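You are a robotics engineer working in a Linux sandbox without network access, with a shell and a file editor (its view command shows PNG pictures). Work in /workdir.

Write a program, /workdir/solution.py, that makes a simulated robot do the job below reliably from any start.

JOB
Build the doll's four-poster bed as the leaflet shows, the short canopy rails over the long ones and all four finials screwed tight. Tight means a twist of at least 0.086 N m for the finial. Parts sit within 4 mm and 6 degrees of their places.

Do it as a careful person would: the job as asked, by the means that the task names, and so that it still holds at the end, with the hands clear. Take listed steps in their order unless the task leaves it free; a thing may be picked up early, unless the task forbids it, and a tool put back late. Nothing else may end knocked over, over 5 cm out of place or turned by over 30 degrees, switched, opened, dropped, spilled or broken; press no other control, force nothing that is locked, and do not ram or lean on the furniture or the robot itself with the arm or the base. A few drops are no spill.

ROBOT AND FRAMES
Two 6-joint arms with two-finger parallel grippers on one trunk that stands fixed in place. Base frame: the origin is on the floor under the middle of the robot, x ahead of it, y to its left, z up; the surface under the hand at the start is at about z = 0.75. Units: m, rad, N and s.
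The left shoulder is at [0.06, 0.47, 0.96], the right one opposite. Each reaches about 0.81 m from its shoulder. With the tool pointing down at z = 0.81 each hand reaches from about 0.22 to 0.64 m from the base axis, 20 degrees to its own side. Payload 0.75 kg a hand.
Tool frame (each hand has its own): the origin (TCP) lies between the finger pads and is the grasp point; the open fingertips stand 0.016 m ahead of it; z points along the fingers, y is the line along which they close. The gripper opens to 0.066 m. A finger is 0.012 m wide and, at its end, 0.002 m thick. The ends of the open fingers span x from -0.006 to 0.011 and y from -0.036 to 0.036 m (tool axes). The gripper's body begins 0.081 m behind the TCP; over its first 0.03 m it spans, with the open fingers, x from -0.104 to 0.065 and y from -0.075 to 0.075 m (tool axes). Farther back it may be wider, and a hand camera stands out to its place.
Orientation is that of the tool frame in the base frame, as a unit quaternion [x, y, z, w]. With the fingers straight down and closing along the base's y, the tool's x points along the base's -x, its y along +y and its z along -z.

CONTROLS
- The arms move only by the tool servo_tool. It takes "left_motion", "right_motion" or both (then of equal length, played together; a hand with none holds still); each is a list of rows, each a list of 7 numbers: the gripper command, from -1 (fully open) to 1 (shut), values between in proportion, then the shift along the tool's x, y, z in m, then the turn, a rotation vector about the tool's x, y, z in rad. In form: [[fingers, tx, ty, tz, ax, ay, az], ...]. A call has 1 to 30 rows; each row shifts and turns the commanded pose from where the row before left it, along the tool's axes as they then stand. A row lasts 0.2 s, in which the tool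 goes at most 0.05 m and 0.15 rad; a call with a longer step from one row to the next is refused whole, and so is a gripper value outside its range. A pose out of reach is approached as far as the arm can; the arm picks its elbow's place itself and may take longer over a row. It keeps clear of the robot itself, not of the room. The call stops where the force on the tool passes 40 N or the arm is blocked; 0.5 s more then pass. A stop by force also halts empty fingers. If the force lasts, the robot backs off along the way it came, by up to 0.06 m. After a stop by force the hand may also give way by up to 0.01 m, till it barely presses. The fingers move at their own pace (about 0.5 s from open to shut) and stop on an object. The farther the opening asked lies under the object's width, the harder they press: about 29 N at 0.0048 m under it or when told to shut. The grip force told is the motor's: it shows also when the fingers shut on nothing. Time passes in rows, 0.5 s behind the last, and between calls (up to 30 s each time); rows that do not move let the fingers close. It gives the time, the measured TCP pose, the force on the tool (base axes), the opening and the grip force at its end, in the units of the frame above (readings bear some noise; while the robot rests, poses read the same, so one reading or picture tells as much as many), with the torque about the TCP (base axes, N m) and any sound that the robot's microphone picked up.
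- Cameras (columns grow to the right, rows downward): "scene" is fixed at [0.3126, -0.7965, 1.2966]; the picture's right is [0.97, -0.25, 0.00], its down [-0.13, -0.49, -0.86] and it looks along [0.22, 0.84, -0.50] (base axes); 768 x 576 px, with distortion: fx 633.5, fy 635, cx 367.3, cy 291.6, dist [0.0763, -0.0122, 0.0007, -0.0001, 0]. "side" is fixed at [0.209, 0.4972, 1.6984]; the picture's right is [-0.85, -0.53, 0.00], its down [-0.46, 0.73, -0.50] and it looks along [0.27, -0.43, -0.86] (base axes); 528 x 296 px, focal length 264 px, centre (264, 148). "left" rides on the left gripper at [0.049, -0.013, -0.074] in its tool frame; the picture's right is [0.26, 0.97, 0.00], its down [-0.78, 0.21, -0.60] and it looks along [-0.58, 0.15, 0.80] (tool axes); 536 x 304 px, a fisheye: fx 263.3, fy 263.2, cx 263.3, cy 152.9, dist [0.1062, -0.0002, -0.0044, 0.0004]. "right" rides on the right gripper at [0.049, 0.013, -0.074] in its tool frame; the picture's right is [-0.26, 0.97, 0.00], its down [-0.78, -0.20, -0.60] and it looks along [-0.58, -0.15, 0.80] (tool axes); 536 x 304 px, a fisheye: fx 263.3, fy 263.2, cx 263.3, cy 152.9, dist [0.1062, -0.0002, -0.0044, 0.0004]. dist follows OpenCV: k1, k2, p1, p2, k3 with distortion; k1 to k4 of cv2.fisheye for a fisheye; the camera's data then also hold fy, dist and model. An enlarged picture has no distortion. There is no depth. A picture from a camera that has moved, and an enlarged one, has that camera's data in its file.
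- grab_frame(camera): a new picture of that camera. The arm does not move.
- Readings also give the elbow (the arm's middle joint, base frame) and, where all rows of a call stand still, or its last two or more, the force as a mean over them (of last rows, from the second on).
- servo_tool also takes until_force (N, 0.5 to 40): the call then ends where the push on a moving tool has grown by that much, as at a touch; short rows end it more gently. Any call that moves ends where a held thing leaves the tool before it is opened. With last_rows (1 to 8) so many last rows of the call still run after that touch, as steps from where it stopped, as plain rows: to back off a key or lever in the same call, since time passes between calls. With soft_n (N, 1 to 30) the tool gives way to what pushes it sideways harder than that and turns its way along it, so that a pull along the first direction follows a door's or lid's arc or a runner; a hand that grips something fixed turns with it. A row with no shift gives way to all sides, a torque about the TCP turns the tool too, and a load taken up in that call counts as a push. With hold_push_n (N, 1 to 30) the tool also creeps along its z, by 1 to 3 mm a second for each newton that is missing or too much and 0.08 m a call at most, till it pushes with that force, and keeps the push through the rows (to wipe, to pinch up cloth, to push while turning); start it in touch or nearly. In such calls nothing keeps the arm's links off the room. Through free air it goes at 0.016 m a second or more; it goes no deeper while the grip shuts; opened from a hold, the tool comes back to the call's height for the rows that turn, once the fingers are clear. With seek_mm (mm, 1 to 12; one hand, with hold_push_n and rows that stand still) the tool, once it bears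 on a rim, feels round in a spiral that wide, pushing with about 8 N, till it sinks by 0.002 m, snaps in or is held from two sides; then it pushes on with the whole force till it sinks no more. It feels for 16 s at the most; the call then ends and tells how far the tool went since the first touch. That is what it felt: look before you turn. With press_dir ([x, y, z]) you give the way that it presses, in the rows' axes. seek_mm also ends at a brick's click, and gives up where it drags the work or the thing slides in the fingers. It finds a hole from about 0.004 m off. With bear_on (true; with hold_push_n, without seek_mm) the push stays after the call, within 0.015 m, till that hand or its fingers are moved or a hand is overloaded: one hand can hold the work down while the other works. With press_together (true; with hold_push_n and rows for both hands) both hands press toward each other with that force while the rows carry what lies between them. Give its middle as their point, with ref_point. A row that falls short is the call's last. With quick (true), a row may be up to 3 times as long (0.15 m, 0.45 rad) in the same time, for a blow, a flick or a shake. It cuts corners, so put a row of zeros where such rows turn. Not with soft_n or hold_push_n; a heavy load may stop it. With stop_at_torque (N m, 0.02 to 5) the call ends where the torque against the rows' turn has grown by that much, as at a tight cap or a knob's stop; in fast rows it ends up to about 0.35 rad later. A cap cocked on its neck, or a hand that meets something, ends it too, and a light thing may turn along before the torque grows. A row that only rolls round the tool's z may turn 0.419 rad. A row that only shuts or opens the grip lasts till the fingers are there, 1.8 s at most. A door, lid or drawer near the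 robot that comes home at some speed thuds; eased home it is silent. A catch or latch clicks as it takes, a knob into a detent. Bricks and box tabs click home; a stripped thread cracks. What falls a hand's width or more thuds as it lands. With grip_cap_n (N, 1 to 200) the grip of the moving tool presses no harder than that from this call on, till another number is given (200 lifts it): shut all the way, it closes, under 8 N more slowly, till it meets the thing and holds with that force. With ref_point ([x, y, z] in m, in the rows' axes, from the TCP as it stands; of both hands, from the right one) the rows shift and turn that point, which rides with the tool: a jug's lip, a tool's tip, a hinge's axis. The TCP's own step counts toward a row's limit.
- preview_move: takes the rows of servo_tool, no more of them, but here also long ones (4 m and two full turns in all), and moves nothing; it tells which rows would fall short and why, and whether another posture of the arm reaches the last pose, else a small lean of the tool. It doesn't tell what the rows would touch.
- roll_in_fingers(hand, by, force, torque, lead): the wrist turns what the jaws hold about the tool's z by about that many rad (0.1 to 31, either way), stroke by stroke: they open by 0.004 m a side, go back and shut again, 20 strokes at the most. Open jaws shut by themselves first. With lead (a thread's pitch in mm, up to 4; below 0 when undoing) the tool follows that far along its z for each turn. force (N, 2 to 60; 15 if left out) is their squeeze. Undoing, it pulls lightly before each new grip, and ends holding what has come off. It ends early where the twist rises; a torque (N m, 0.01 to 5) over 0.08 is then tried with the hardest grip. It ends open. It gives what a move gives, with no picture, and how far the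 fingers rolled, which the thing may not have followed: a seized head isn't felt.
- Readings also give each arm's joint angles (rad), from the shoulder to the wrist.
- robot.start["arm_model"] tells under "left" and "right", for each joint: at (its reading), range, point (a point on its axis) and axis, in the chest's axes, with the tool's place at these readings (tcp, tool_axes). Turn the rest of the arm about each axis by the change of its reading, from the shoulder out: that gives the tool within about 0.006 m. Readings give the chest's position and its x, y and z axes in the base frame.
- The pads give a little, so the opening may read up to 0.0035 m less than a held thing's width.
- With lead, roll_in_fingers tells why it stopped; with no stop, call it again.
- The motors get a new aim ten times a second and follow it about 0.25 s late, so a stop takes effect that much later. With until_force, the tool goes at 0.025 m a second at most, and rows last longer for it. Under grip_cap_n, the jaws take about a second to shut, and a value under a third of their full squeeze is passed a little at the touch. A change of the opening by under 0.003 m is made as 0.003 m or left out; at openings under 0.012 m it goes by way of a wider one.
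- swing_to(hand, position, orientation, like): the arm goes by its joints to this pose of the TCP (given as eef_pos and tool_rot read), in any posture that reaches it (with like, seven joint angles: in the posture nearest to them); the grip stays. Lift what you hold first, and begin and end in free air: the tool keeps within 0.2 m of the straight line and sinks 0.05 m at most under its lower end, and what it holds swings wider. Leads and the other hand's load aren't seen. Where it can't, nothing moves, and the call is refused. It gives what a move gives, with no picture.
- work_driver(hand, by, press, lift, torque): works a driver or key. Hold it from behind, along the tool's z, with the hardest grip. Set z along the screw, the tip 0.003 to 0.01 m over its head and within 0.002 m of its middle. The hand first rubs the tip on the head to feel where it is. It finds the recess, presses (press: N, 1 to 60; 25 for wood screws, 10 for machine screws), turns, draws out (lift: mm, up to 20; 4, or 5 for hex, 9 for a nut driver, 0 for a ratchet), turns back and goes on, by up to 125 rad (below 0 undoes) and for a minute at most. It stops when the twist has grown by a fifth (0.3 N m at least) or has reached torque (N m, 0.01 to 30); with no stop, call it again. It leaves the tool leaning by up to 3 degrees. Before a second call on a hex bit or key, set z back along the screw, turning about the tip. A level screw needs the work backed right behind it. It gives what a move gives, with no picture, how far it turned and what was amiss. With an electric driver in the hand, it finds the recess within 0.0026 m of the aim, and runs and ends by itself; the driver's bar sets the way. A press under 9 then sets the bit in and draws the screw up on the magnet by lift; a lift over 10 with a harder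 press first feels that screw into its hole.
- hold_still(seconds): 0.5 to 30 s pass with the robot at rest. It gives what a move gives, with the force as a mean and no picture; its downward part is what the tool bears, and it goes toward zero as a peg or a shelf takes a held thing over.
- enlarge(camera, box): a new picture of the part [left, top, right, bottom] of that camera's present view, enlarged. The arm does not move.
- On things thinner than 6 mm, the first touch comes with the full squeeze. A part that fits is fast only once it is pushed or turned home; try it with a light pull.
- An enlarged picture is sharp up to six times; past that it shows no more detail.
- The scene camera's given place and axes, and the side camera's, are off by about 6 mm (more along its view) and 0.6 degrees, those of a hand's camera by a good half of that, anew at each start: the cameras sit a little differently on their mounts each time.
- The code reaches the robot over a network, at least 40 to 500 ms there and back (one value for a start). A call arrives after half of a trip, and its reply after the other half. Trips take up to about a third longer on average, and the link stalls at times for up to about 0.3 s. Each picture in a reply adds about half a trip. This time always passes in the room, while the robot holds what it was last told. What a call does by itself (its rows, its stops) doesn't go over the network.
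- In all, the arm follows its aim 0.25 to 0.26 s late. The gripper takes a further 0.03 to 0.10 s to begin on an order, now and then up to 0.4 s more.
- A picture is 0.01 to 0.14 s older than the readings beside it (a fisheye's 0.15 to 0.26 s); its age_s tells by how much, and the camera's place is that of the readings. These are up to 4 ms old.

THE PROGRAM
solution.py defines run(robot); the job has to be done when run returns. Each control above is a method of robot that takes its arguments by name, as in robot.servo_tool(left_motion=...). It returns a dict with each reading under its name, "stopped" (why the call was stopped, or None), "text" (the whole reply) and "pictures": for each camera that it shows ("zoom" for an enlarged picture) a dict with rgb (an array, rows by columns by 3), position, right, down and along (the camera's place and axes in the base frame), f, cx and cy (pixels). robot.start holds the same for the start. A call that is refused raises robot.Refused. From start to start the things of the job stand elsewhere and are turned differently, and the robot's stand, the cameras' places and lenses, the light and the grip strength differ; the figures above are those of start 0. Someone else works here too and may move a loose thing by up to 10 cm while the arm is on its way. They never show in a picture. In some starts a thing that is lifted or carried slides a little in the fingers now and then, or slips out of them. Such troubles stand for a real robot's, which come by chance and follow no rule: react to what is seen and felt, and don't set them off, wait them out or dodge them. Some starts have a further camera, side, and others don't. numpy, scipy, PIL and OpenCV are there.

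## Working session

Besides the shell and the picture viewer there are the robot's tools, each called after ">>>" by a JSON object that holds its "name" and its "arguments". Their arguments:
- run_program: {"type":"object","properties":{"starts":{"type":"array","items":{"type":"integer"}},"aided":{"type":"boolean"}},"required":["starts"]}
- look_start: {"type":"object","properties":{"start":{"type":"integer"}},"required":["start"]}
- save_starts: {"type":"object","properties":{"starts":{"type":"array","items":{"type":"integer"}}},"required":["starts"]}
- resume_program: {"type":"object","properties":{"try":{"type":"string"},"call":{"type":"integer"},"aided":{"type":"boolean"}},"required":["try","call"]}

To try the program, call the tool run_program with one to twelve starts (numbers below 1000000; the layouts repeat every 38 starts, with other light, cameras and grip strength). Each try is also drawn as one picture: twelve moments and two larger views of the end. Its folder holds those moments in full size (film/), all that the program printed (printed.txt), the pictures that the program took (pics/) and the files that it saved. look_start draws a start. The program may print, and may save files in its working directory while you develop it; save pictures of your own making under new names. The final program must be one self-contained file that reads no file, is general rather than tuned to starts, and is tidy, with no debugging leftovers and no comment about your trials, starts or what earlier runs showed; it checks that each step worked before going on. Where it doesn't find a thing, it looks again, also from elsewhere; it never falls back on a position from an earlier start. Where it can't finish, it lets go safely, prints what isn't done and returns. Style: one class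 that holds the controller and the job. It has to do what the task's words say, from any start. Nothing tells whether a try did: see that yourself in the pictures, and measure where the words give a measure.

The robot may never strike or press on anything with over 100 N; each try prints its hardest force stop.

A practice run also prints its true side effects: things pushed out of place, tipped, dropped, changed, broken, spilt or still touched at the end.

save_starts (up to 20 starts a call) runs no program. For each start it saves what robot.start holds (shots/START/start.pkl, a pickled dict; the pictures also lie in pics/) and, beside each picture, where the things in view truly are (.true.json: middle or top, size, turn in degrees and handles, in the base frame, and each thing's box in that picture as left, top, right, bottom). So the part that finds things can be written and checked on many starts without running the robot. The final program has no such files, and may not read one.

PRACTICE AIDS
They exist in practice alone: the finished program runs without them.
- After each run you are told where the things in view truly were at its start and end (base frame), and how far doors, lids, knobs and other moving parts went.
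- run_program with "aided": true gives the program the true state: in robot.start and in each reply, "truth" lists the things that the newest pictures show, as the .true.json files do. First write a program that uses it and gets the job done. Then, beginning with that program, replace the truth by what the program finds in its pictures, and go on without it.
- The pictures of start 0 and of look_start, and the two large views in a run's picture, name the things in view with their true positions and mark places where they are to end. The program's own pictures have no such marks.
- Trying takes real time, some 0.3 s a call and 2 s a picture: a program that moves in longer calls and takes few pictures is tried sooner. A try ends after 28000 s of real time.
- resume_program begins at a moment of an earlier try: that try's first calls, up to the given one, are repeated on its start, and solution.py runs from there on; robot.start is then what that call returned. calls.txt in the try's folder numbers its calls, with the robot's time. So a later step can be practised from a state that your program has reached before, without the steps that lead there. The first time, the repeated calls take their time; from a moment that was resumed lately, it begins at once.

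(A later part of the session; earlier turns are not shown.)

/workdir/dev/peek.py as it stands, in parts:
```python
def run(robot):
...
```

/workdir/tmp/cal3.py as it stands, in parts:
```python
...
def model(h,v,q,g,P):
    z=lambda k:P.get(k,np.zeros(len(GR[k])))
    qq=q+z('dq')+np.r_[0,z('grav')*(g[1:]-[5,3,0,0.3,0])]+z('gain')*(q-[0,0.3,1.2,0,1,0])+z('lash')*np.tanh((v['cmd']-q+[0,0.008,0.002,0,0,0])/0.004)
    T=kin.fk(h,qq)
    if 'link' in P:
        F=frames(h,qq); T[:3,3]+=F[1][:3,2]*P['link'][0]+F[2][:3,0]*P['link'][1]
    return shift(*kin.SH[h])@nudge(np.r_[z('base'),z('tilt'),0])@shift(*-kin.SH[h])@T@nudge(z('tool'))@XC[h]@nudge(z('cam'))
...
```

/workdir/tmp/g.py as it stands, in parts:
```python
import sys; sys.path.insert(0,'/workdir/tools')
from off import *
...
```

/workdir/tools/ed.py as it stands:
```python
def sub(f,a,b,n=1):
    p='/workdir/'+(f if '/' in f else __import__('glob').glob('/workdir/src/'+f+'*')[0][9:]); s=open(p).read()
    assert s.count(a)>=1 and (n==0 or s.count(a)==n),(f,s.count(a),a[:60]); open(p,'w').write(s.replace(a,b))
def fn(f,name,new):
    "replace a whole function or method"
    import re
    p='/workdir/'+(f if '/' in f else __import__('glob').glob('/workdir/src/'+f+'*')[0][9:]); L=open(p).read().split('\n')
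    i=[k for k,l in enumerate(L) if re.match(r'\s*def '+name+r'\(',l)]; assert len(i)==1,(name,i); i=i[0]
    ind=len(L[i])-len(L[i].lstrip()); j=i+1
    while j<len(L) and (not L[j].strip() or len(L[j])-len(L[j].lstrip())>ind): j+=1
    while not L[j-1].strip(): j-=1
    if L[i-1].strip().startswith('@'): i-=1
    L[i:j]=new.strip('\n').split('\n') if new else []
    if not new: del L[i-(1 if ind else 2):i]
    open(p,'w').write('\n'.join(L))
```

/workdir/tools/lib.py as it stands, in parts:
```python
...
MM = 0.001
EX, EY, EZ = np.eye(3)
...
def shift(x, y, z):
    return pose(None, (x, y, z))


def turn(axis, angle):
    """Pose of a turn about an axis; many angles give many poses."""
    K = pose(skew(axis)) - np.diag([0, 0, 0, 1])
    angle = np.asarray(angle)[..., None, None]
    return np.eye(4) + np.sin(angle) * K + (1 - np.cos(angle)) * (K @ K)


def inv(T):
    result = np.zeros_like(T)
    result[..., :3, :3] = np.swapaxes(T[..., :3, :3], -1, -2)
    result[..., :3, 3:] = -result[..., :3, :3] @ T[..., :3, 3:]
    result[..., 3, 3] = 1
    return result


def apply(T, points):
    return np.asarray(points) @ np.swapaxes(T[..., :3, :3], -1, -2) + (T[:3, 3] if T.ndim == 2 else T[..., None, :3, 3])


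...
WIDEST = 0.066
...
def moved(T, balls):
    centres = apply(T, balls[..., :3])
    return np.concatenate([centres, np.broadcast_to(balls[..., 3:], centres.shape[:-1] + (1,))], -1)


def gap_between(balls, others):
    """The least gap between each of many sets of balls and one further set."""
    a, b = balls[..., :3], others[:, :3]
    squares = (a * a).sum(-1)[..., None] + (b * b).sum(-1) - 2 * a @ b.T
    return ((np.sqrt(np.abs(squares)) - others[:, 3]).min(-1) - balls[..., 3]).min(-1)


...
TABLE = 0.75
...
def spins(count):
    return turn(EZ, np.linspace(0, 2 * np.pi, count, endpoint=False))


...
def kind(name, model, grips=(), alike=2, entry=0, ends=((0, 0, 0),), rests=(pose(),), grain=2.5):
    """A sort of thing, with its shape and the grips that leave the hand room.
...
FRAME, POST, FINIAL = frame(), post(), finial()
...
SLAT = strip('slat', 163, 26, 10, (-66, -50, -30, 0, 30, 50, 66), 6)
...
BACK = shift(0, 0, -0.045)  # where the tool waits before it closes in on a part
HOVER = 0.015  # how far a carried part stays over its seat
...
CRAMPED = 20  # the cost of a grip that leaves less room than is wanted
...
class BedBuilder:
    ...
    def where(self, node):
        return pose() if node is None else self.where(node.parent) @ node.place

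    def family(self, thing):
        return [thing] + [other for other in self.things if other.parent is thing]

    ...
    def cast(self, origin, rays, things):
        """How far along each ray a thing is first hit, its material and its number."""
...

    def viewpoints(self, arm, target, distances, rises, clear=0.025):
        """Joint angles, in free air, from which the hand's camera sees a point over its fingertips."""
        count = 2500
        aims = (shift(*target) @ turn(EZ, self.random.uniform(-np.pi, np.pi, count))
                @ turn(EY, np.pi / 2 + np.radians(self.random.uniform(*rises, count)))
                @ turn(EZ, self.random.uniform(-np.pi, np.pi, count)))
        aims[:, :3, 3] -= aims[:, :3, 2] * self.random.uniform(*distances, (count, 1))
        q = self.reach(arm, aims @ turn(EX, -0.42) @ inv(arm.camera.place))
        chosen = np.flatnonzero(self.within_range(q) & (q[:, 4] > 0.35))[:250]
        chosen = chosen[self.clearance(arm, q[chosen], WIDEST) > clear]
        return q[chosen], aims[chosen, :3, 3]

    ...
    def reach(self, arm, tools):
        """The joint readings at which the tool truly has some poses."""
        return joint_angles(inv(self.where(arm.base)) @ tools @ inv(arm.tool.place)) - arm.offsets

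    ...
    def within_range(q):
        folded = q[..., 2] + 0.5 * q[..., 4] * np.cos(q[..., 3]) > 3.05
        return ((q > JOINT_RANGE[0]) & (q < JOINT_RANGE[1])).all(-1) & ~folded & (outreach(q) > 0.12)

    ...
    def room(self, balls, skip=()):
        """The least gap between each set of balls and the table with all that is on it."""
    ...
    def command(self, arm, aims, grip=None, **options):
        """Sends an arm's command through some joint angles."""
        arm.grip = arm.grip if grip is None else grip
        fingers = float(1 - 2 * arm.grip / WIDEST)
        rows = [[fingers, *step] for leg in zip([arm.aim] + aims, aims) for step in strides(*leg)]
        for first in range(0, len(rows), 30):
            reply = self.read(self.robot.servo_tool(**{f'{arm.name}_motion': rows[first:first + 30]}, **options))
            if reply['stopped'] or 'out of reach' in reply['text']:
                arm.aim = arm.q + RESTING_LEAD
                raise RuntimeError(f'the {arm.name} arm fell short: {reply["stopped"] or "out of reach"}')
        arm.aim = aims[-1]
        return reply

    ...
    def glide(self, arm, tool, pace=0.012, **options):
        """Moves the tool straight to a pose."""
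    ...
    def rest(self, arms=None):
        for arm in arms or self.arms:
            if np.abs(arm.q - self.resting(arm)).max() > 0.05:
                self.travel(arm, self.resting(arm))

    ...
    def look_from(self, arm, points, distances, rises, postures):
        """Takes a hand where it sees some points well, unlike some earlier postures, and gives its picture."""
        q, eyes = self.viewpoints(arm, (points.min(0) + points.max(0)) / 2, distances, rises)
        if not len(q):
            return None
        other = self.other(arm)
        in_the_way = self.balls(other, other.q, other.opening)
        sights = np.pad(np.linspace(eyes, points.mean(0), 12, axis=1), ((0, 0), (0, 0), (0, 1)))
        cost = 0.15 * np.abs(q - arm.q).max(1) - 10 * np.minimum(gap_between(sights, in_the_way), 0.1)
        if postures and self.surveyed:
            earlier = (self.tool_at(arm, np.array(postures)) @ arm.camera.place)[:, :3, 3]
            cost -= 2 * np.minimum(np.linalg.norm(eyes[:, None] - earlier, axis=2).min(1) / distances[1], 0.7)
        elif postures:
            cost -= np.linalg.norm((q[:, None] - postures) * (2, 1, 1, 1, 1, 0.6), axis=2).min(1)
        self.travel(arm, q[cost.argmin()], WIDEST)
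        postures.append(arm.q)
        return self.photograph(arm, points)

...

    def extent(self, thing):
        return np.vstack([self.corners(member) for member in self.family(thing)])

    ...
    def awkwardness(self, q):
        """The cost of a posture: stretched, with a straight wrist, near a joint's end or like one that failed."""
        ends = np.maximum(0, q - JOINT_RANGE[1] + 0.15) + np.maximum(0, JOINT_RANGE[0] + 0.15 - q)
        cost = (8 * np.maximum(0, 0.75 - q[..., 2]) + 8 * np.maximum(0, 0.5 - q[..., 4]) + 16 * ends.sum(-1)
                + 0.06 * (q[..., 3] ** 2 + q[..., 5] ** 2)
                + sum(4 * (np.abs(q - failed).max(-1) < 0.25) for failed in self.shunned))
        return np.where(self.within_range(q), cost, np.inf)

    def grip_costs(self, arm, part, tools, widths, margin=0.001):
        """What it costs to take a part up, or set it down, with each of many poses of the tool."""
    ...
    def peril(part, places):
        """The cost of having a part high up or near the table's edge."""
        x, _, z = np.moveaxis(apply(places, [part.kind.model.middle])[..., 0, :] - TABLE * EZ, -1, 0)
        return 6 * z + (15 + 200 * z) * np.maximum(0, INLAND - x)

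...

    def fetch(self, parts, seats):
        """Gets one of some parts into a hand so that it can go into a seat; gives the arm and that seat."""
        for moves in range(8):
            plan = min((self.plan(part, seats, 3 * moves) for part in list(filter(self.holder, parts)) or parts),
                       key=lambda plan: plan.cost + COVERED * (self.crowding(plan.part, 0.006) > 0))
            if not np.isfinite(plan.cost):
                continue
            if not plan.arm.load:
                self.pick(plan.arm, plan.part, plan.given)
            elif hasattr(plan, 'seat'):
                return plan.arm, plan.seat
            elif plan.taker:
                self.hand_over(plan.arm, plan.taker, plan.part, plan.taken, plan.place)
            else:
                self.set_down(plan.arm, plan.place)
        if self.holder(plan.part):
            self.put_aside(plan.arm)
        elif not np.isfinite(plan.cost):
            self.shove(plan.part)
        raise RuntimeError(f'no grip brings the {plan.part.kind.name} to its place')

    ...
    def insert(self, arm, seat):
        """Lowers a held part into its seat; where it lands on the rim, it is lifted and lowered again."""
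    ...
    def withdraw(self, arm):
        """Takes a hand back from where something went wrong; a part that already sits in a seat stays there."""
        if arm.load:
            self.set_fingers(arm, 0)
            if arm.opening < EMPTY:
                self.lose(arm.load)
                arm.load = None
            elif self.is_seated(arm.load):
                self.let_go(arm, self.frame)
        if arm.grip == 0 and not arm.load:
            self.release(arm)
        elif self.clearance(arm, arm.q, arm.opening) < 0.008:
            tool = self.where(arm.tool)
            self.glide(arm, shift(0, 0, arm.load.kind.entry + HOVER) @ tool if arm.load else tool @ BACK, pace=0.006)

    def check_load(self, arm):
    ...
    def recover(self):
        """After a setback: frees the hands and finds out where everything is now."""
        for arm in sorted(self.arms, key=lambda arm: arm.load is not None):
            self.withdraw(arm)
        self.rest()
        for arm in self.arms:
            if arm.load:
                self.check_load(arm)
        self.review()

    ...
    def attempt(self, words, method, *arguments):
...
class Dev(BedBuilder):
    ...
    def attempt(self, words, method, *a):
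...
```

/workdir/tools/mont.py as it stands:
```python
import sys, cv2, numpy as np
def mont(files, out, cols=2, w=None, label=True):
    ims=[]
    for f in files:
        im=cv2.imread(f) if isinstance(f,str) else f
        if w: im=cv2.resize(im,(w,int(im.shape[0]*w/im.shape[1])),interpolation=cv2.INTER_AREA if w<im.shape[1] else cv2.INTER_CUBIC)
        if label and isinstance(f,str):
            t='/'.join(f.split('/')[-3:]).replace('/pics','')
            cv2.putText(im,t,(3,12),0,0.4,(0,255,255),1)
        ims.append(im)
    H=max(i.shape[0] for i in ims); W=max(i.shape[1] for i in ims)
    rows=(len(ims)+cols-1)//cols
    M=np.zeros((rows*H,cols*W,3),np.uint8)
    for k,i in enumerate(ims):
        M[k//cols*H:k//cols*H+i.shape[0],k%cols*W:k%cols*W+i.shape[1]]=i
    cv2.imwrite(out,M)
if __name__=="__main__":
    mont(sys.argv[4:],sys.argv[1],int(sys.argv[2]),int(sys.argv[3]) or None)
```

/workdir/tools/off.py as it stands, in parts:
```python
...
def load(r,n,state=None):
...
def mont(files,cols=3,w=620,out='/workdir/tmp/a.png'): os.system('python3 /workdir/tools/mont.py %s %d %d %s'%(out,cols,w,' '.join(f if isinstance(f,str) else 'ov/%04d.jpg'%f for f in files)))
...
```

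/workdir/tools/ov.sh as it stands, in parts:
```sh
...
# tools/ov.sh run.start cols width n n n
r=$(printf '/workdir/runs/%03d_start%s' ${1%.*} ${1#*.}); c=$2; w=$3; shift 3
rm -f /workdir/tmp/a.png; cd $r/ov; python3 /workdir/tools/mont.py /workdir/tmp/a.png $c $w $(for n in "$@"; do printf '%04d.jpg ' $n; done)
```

View /workdir/tmp/a.png

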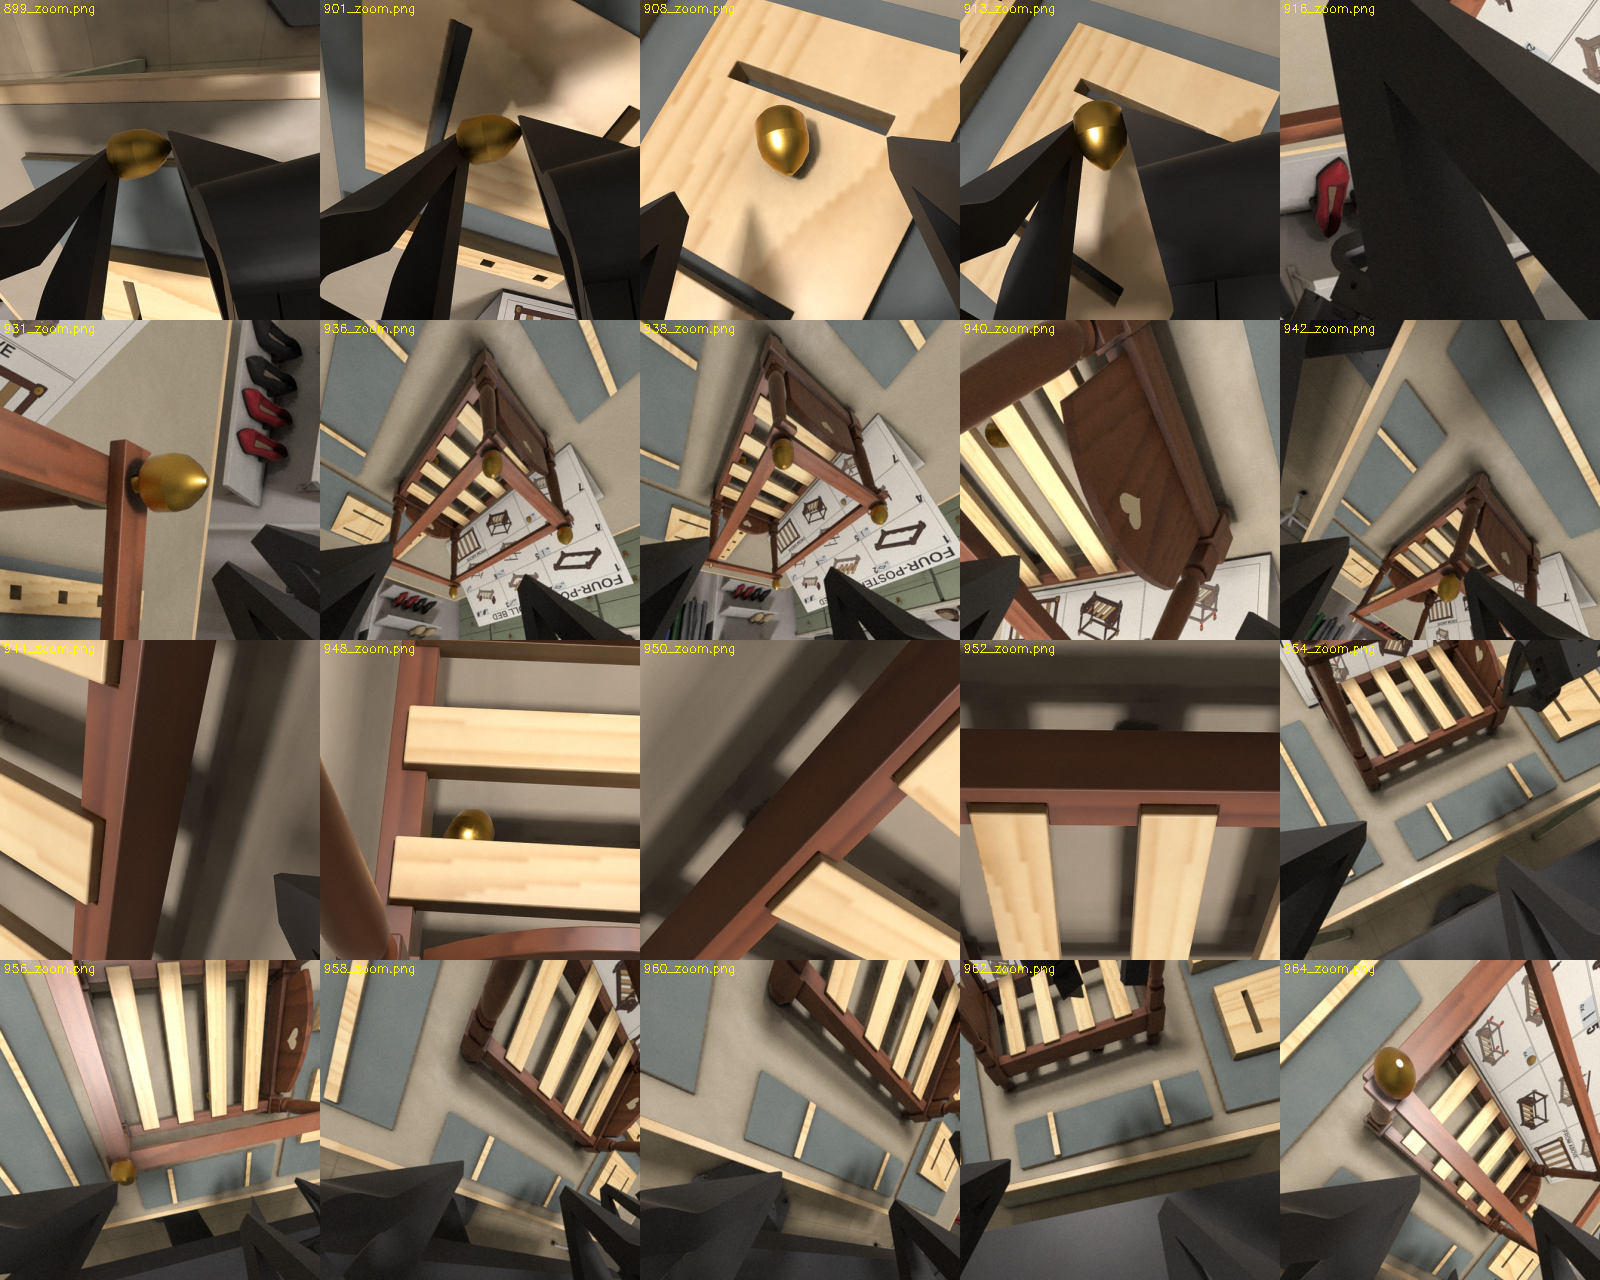

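View /workdir/tmp/b.png

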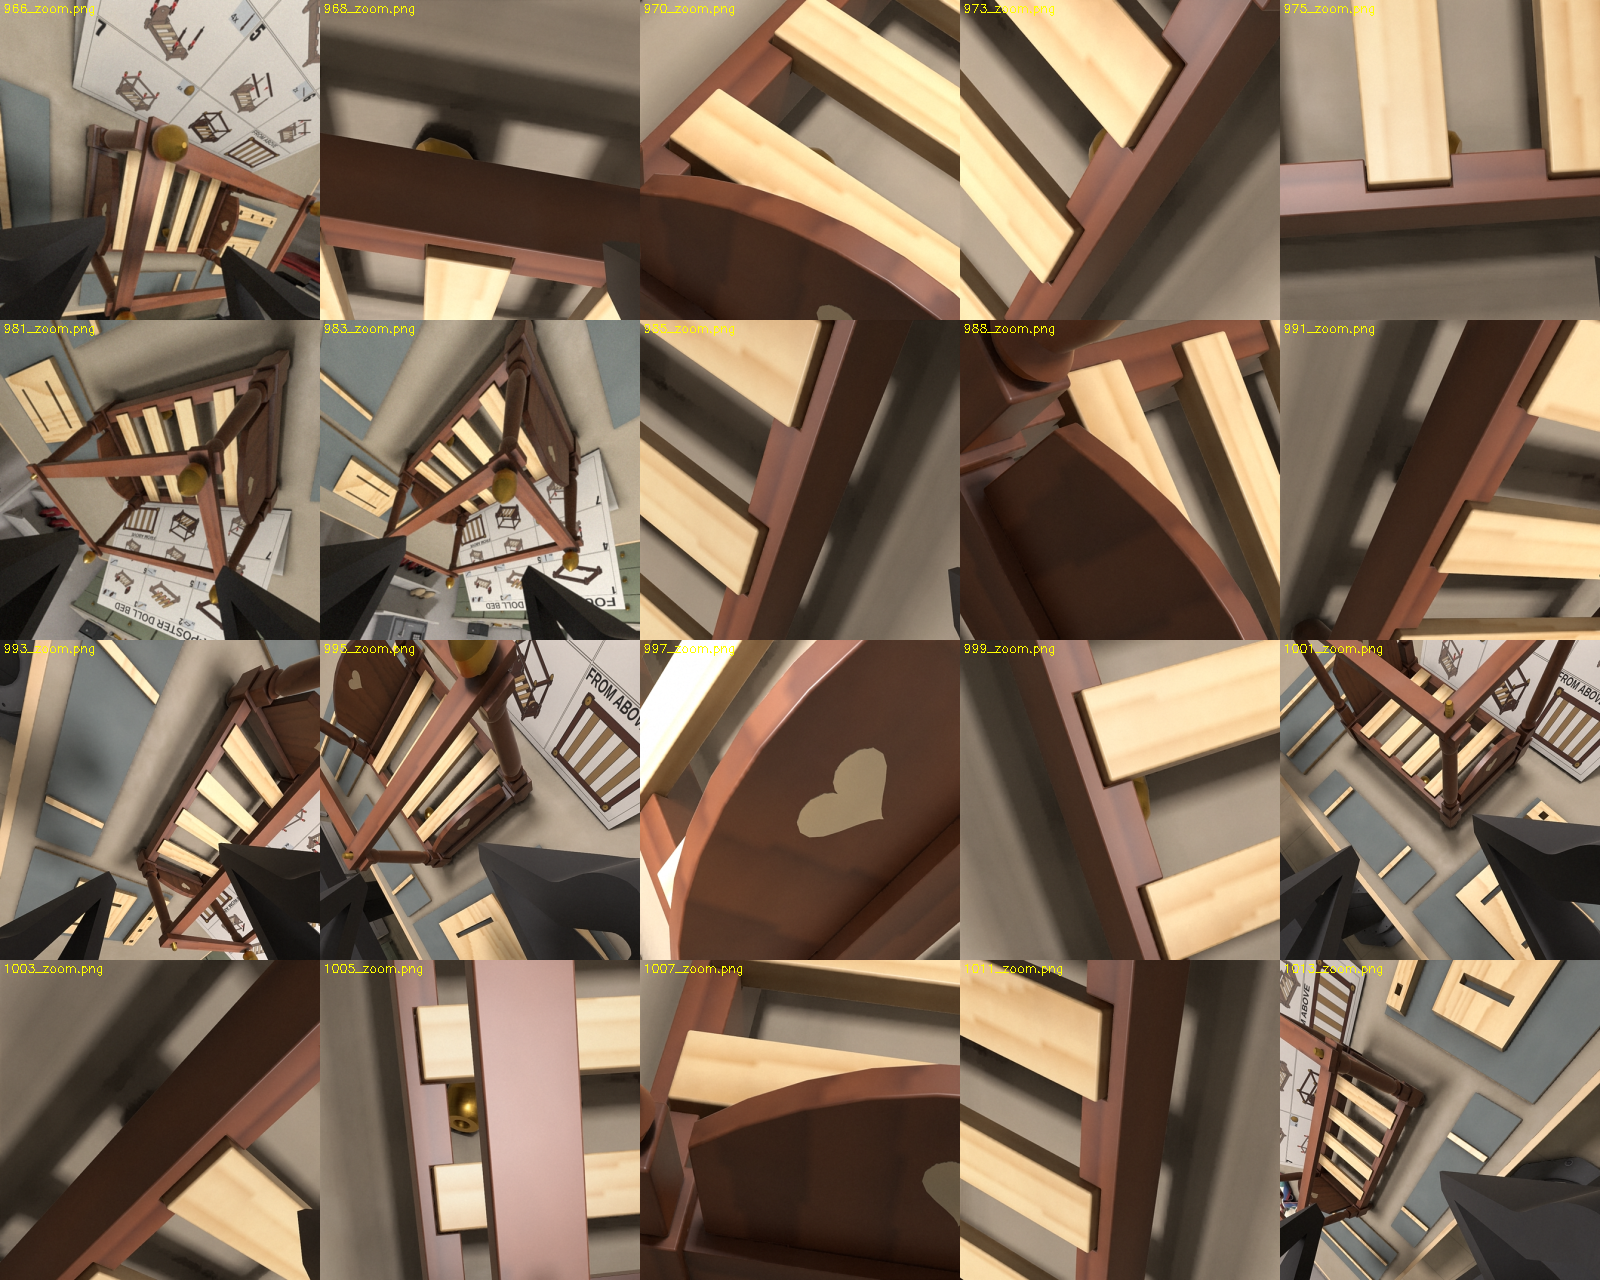

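```bash
cd /workdir/runs/033_start25/pics && python3 ../../../tools/mont.py ../../../tmp/a.png 5 320 $(for n in 917 919 920 923 924 926 927 931 932 936; do echo ${n}_zoom.png; done); grep -E ' 13[5-9][0-9]\.' ../calls.txt | tr '\n' ';' | sed 's/servo_tool/S/g; s/enlarge/E/g'; for n in 913 916 917 931 932; do cut -c1-45 ${n}_zoom.json; done
```

```text
856 1350.4 s S;857 1350.5 s E;858 1358.1 s S;859 1358.9 s S;860 1359.0 s E;861 1359.1 s E;862 1363.2 s S;863 1363.3 s E;864 1363.4 s E;865 1365.3 s S;866 1367.1 s S;867 1367.1 s E;868 1367.2 s E;869 1368.8 s S;870 1368.8 s E;871 1369.0 s E;872 1370.1 s S;873 1372.1 s S;874 1373.6 s S;875 1373.7 s E;876 1373.8 s E;877 1380.5 s S;878 1384.2 s S;879 1386.8 s S;880 1387.0 s E;881 1389.2 s S;882 1389.3 s E;883 1392.5 s S;884 1392.6 s E;885 1395.2 s S;886 1395.3 s E;{"position": [0.4116, -0.2986, 0.894], "right
{"position": [0.4205, 0.2495, 1.1587], "right
{"position": [0.5449, -0.1355, 1.0372], "righ
{"position": [0.5767, 0.0516, 1.091], "right"
{"position": [0.5193, -0.1509, 1.0496], "righ
```

View /workdir/tmp/a.png

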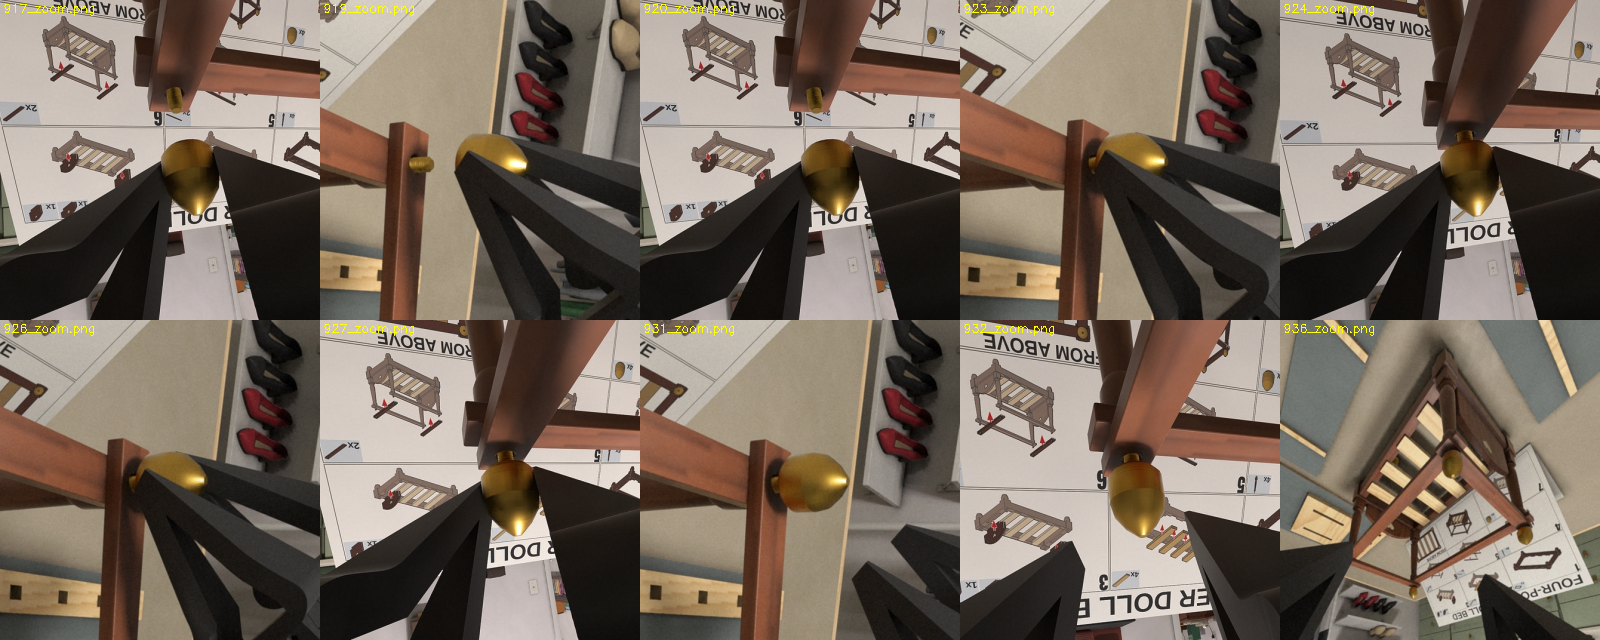

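```bash
cd /workdir && cat > tools/pm.py <<'E'
# pm.py run.start t0 t1 cols width : montage of the program's pictures between two robot times
import sys,glob,re,os,cv2
sys.path.insert(0,'/workdir/tools'); from mont import mont
r,s=sys.argv[1].split('.'); d='/workdir/runs/%03d_start%s'%(int(r),s)
fs=sorted(glob.glob(d+'/pics/*zoom.png'),key=lambda f:int(re.findall(r'(\d+)_zoom',f)[0]))
calls=[l.split() for l in open(d+'/calls.txt') if 'enlarge' in l]; ims=[]
for f,c in zip(fs,calls):
    if float(sys.argv[2])<=float(c[1])<=float(sys.argv[3]):
        im=cv2.imread(f); cv2.putText(im,'#%s %ss'%(c[0],c[1]),(5,28),0,1,(0,255,255),2); ims.append(im)
print(len(ims)); mont(ims[::int(sys.argv[6]) if len(sys.argv)>6 else 1],'/workdir/tmp/a.png',int(sys.argv[4]),int(sys.argv[5]))
E
python3 tools/pm.py 33.25 925 1045 7 225
```

```text
20
```

View /workdir/tmp/a.png

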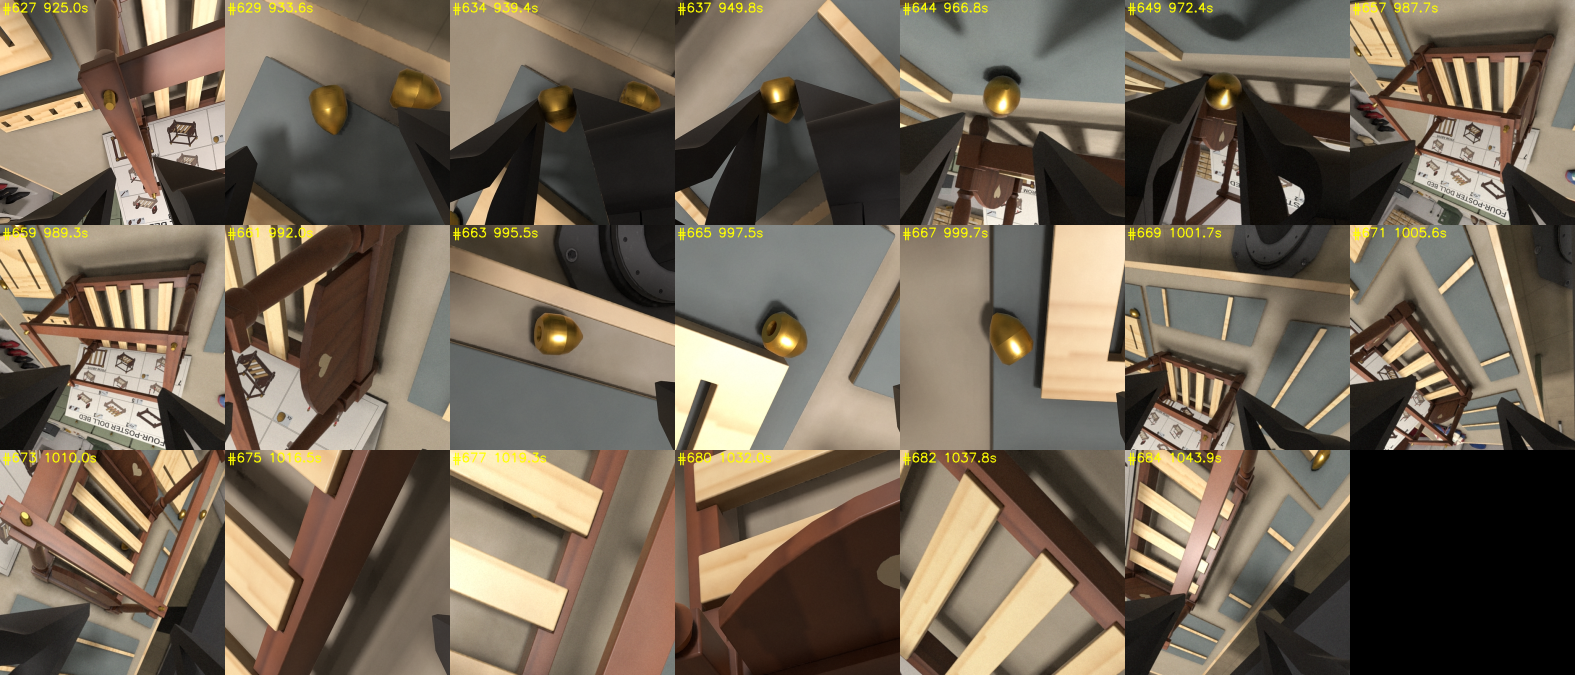

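```bash
cd /workdir && python3 - <<'E'
import sys; sys.path.insert(0,'tools')
from ed import *
# the watching hand keeps well off the other arm
fn('40','viewpoints','''
    def viewpoints(self, arm, target, distances, rises):
        """Joint angles, in free air and well off the other arm, from which a hand's camera sees a point."""
        count, other = 2500, self.other(arm)
        aims = (shift(*target) @ turn(EZ, self.random.uniform(-np.pi, np.pi, count))
                @ turn(EY, np.pi / 2 + np.radians(self.random.uniform(*rises, count)))
                @ turn(EZ, self.random.uniform(-np.pi, np.pi, count)))
        aims[:, :3, 3] -= aims[:, :3, 2] * self.random.uniform(*distances, (count, 1))
        q = self.reach(arm, aims @ turn(EX, -0.42) @ inv(arm.camera.place))
        chosen = np.flatnonzero(self.within_range(q) & (q[:, 4] > 0.35))[:250]
        balls = self.balls(arm, q[chosen], WIDEST)
        apart = gap_between(balls, self.balls(other, other.q, other.opening))
        chosen = chosen[(self.room(balls) > 0.025) & (apart > 0.055)]
        return q[chosen], aims[chosen, :3, 3]
''')
sub('60','''        q, eyes = self.viewpoints(arm, (points.min(0) + points.max(0)) / 2, distances, rises)
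''','''        middle = (points.min(0) + points.max(0)) / 2
        q, eyes = self.viewpoints(arm, middle, distances, rises)
''')
sub('60','''        if postures and self.surveyed:
''','''        if self.outside(middle) < 0.03 and middle[2] < TABLE + 0.02:
            for point in apply(spins(5), [(0.008, 0, 0)])[:, 0] + (*middle[:2], TABLE + 0.012):
                cost += 0.5 * (self.cast(point, eyes - point, self.family(self.frame))[0] < 1)
        if postures and self.surveyed:
''')
sub('60','''    def extent(self, thing):
''','''    def outside(self, point):
        """How far a point lies outside the bed's outline on the table; below zero within it."""
        return (np.abs(apply(inv(self.where(self.frame)), point)) - FRAME.model.bounds[1])[:2].max()

    def extent(self, thing):
''')
sub('80','''        for arm in sorted(self.arms, key=lambda arm: arm.load is not None):
            self.withdraw(arm)
        self.rest()
''','''        for arm in sorted(self.arms, key=lambda arm: bool(arm.load) - self.room(self.balls(arm, arm.q, arm.opening))):
            self.withdraw(arm)
            self.rest([arm])
''')
sub('80','"""After a setback: frees the hands and finds out where everything is now."""','"""After a setback: takes the hands away, the freer one first, and finds out where everything is now."""')
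sub('80','''            self.glide(arm, shift(0, 0, arm.load.kind.entry + HOVER) @ tool if arm.load else tool @ BACK, pace=0.006)
''','''            clear = shift(0, 0, arm.load.kind.entry + HOVER) @ tool if arm.load else tool @ BACK
            self.attempt('draw a hand back', self.glide, arm, clear, 0.006)
''')
fn('70','pushes','''
    def prospect(self, part, move):
        """The cost of taking a part up once it has been pushed along; endless if something is in its way."""
        sort, place = part.kind, move @ self.where(part)
        before, after = self.room(moved(np.array([self.where(part), place]), sort.model.balls), [part])
        if after < min(before, 0) - 3 * MM:
            return np.inf
        cost = min(self.grip_costs(arm, part, place @ sort.approaches, sort.spans).min() for arm in self.arms)
        return min(cost, 3 * CRAMPED) + 3 * self.peril(part, place)

    def pushes(self, part):
        """Ways to push a part along with the fingertips, the cheaper the better it can be taken afterward."""
        middle, count = apply(self.where(part), part.kind.model.middle), 300
        for ahead in (turn(EZ, self.random.random()) @ spins(24))[:, :3, 0]:
            move = shift(*ahead * self.random.uniform(0.025, 0.06))
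            onward = self.prospect(part, move)
            if np.isinf(onward):
                continue
            rays = ahead + np.outer(self.random.uniform(-0.012, 0.012, count), EZ)
            depths = self.cast(middle - ahead, rays, [part])[0]
            rear = depths < depths.min() + 4 * MM
            tips = middle - ahead + rays[rear] * (depths - self.random.uniform(0.004, 0.015, count))[rear, None]
            yaws, rolls = self.random.uniform(0, 2 * np.pi, (2, len(tips)))
            starts = turn(EZ, yaws) @ turn(EY, np.pi + self.random.normal(0, 0.3, len(tips))) @ turn(EZ, rolls)
            starts[:, :3, 3] = tips - 0.0145 * starts[:, :3, 2]
            ends = shift(*0.01 * ahead) @ move @ starts
            for arm in self.arms if len(tips) else ():
                q = self.reach(arm, np.array([starts @ BACK, starts, (starts + ends) / 2, ends, ends @ BACK]))
                hands, costs = self.balls(arm, q, 0), self.awkwardness(q).max(0) + 200 * (tips - middle)[:, 2]
                clear = (self.room(hands[:2]).min(0) > MM) & (self.room(hands[2:], [part]).min(0) > 0)
                for k in np.flatnonzero(clear & np.isfinite(costs) & (np.ptp(q, axis=0).max(-1) < 0.8)):
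                    yield Record(cost=costs[k] + onward, arm=arm, start=starts[k], end=ends[k])

    def sweeps(self, part, slat, arm, grip):
        """Ways to slide the free end of a held slat behind a part under the bed, and to sweep it out in an arc."""
        middle = apply(self.where(part), part.kind.model.middle)
        tip_first = shift(SLAT.model.bounds[0, 0], 0, 0) @ turn(EZ, np.pi * (grip[0, 3] > 0))
        for yaw, dip, radius, length in self.random.uniform((-2, 0, 0.08, -0.2), (2, 0.12, 0.3, 0.2), (2000, 4)):
            heading = shift(*middle[:2], TABLE) @ turn(EZ, yaw)
            beside = heading @ shift(0.022, -0.032 * np.sign(length), 0.005) @ turn(EY, dip)
            pivot = heading @ shift(-radius, 0, 0)
            arc = pivot @ turn(EZ, np.linspace(0, length / radius, 30)) @ inv(pivot)
            slide = [beside]
            while self.outside(slide[0][:3, 3]) < 0.02:
                slide.insert(0, slide[0] @ shift(-0.008, 0, 0))
            places = np.r_[slide, arc @ beside] @ tip_first
            q = self.reach(arm, places @ grip)
            cost = self.awkwardness(q).max() + 300 * max(0, 0.04 - self.outside(apply(arc[-1], middle)))
            if (np.isfinite(cost) and np.abs(np.diff(q, axis=0)).max() < 0.3
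                    and self.room(moved(places[::-2], SLAT.model.balls), [part, slat]).min() > 3 * MM
                    and self.room(self.balls(arm, q[::-2], 0.03), [slat]).min() > 3 * MM):
                yield Record(cost=cost, arm=arm, path=q, move=arc[-1])
''')
sub('75','''    def fetch(self, parts, seats):
''','''    def best_sweep(self, part, slat, arm, grip):
        ways = sorted(self.sweeps(part, slat, arm, grip), key=lambda way: way.cost)[:8]
        ways = [Record(cost=way.cost + self.prospect(part, way.move), path=way.path) for way in ways]
        return min(ways + [Record(cost=np.inf)], key=lambda way: way.cost)

    def sweep_out(self, part):
        """Borrows a slat to sweep a part out from under the bed; the part has to be found again."""
        ends = np.flatnonzero((SLAT.spans == SLAT.widths[0]) & (np.abs(SLAT.grips[:, 0, 3]) > 0.06))
        choices = []
        for arm, slat in itertools.product(self.arms, [thing for thing in self.things if thing.kind is SLAT]):
            costs = self.grip_costs(arm, slat, self.where(slat) @ SLAT.grips[ends], SLAT.widths[0]) + SLAT.costs[ends]
            choices.append((costs.min(), arm, slat, ends[costs.argmin()]))
        return choices

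    def fetch(self, parts, seats):
''')
E
cat tmp/t5.py; cat tools/dry.py; grep -E '=== STEP' runs/032_start90/log.txt | sed -n '16,22p'
```

```text
import sys; sys.path.insert(0,'/workdir/tools')
from dry import *
def st(r,task):
    d=Dry.__new__(Dry); d.__dict__.update(Un(open(rundir(r)+'/st/%s.pkl'%task,'rb')).load()); d.robot=Fake(None); d.out=[]; d.__dict__.setdefault('shunned',[]); return d
if __name__=='__main__':
  d=st('28.49','task39'); part=d.nodes[28]; sort,seat=STEPS[17]
  w=d.wanted_grips(part,seat@sort.alike)
  for a in w: print(sorted({desc(sort,k).split(' ',1)[1]+'%.0f'%a.costs[k] for k in np.flatnonzero(np.isfinite(a.costs))}))
  places=d.free_places(part,MM); print(len(places)); k=np.flatnonzero(FINIAL.grips[:,1,1]>.99); print([desc(sort,i) for i in k])
  for arm,t in zip(d.arms,w):
    c=d.grip_costs(arm,part,places[:,None]@t.grips[k],t.widths[k],.0015)
    for s in (0,1): m=(places[:,2,2]>.9)==s; print(arm.name,s,c[m].min(0),np.isfinite(c[m]).sum(0))
  for i in range(6):
    p=d.plan(part,seat@sort.alike,0); print(p.cost,p.arm.name,getattr(p,'place',np.eye(4))[:3,2:].T*100)
    if not p.arm.load:
        c=d.grip_costs(p.arm,part,d.where(part)@sort.grips,sort.widths); print([(desc(sort,i),c[i].round()) for i in np.argsort(c)[:14]])
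        d.pick(p.arm,part,p.given)
    else: d.set_down(p.arm,p.place)
# kinematic dry run of the planner on the known layouts: dry.py start...
import sys; sys.path.insert(0,'/workdir/tools')
from off import *
import json
class Fake:
    def __init__(s,st): s.start=st; s.calls=0; s.rows=0
class Dry(BedBuilder):
    def say(s,*a): pass
    def drive(s,arm,path,grip=None,**k):
        s.robot.calls+=1; s.robot.rows+=len(path)
        if grip is not None: arm.grip=arm.opening=grip
        if len(path):
            if not ((np.array(path)>JOINT_RANGE[0]-0.09)&(np.array(path)<JOINT_RANGE[1]+0.09)).all() and s.frame: s.out.append('RANGE! %s %s>%s'%('/'.join(f.name for f in traceback.extract_stack()[-4:-1]),(arm.q*100).astype(int),(path[-1]*100).astype(int)))
            arm.q=arm.aim=np.array(path[-1]); s.pose_joints(arm)
    def travel(s,arm,goal,grip=None): s.goal=goal; super().travel(arm,goal,grip)
    def clasp(s,arm,part,n): s.w=part.kind.widths[n]-.001; super().clasp(arm,part,n)
    def set_fingers(s,arm,o): arm.grip=o; arm.opening=o or s.w
    def shove(s,part): t=time.process_time(); w=min(s.pushes(part),key=lambda w:w.cost,default=None); s.out.append('shove %s %.1fs'%(w and (round(w.cost),w.arm.name,((w.end-w.start)[:3,3]*1e3).round()),time.process_time()-t))
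    def inspect(s,*a,**k): return []
    def command(s,arm,aims,grip=None,**k):
        if grip is not None: arm.grip=arm.opening=grip
    def photograph(s,*a): return None
    def pick(s,arm,part,n): s.out.append('pick %s%s'%(arm.name[0],desc(part.kind,n))); super().pick(arm,part,n)
    def hand_over(s,g,t,part,n,place): s.out.append('over %s%s'%(t.name[0],desc(part.kind,n))); super().hand_over(g,t,part,n,place)
    def set_down(s,arm,place): part=arm.load; s.out.append('down %s up%.0f'%((place[:2,3]*100).round(),place[2,2])); super().set_down(arm,place); s.reset(part,None,place,1)
    def insert(s,arm,seat):
        part=arm.load; tool=lambda h: s.where(s.frame)@shift(0,0,h)@seat@inv(part.place)
        s.travel(arm,s.reach(arm,tool(part.kind.entry+HOVER)))
        s.watch(s.other(arm),apply(s.where(s.frame)@shift(0,0,part.kind.entry+.006)@seat,part.kind.ends),np.eye(3)*1e-7)
        s.glide(arm,tool(0)); s.out.append('q2 %.2f q4 %.2f'%(arm.q[2],arm.q[4])); s.let_go(arm,s.frame)
def desc(k,n):
    g=k.grips[n]; p=apply(g,[.003,0,0])*1e3; return '(%d,%d,%d t%d w%d)'%(*p.round(),round(np.degrees(np.arccos(-g[2,2]))),k.spans[n]*1e3)
def world(s,F=None):
    st=pickle.load(open(f'/workdir/shots/{s}/start.pkl','rb')); best={}
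    for f in glob.glob(f'/workdir/shots/{s}/pics/*.true.json'):
        j=json.load(open(f)); j=j if isinstance(j,list) else j.get('things',j)
        for name in {t['name'] for t in j}:
            L=[t for t in j if t['name']==name]
            if len(L)>len(best.get(name,[])): best[name]=L
    d=Dry(Fake(st)); d.out=[]
    P=lambda t: shift(*t['centre'][:2],TABLE)@turn(EZ,np.radians(-abs(t['yaw']) if t['yaw']<0 else t['yaw']-180))
    d.frame.place=P(best['doll bed frame'][0])
    for t,name in zip(d.trays,('long canopy rail','bed slat','doll bed headboard')):
        c=t.kind.contents[0][1][:2,3]; t.place=P(min(best[name],key=lambda t:t['centre'][0]))@shift(*-c,0)
    r=np.random.default_rng(s); n=0
    while n<4:
        p=apply(t.place,[r.uniform(-.15,.15),r.uniform(-.17,-.06),0]); g=d.ground(p+0.016*np.mgrid[-1:2,-1:2,0:1].reshape(3,-1).T,d.things)
        if np.ptp(g)<1e-3 and g[0]<.76: d.finials[n].place=shift(*p[:2],g[0])@turn(EZ,r.uniform(0,7))@FINIAL.rests[r.random()<.7]; n+=1
    for a in d.arms: a.q=a.aim=d.resting(a); d.pose_joints(a)
    return d
if __name__=='__main__':
  verbose='-v' in sys.argv
  for s in [int(a) for a in sys.argv[1:] if a!='-v']:
    d=world(s); T=time.process_time(); tot=[]
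    for k,(sort,seat) in enumerate(STEPS):
        d.out=[]; t=time.process_time(); bad=False
        try: d.insert(*d.fetch([x for x in d.things if x.kind is sort and x.parent is not d.frame],seat@sort.alike))
        except RuntimeError as e:
            Dev.dump(d,'dry%d_%d'%(s,k),goal=getattr(d,'goal',None)); d.out.append('FAIL %s %s'%(e,'/'.join(f.name for f in traceback.extract_tb(e.__traceback__)[1:]))); part=([a.load for a in d.arms if a.load]+[x for x in d.things if x.kind is sort and x.parent is not d.frame])[0]; d.reset(part,d.frame,seat,.1)
            for a in d.arms: a.load=None; a.q=d.resting(a); d.pose_joints(a)
        if k==17:
            for f in [x for x in d.things if x.kind is FINIAL]:
                try: a,g=d.widest_stroke(f); tot.append('%s%d/t%.0f'%(a.name[0],len(g),np.degrees(np.arccos(-g[0][2,2]))))
                except RuntimeError as e: tot.append('NONE')
            strokes=tot[-4:]
        tot+=d.out
        if verbose or any('FAIL' in o or '!' in o for o in d.out): print(' ',s,k,sort.name,*d.out,'%.1fs'%(time.process_time()-t))
    print(s,d.frame.place[:2,3]*1e3,'calls',d.robot.calls,'rows',d.robot.rows,'overs',sum(o[:4]=='over' for o in tot),'downs',sum(o[:4]=='down' for o in tot),'cpu %.0f'%(time.process_time()-T),*strokes,flush=True)
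#547 === STEP 13 task15 fit a short rail cpu 124 23:51:56
#601 === STEP 14 task16 fit a finial cpu 140 23:54:19
#630 === STEP 15 task17 fit a finial cpu 150 23:55:58
#670 === STEP 16 task18 fit a finial cpu 167 23:57:52
#695 === STEP 17 task19 fit a finial cpu 174 23:59:06
#721 === STEP ti26 task20 tighten a finial cpu 181 00:00:23
#807 === STEP ti27 task21 tighten a finial cpu 189 00:08:20
```

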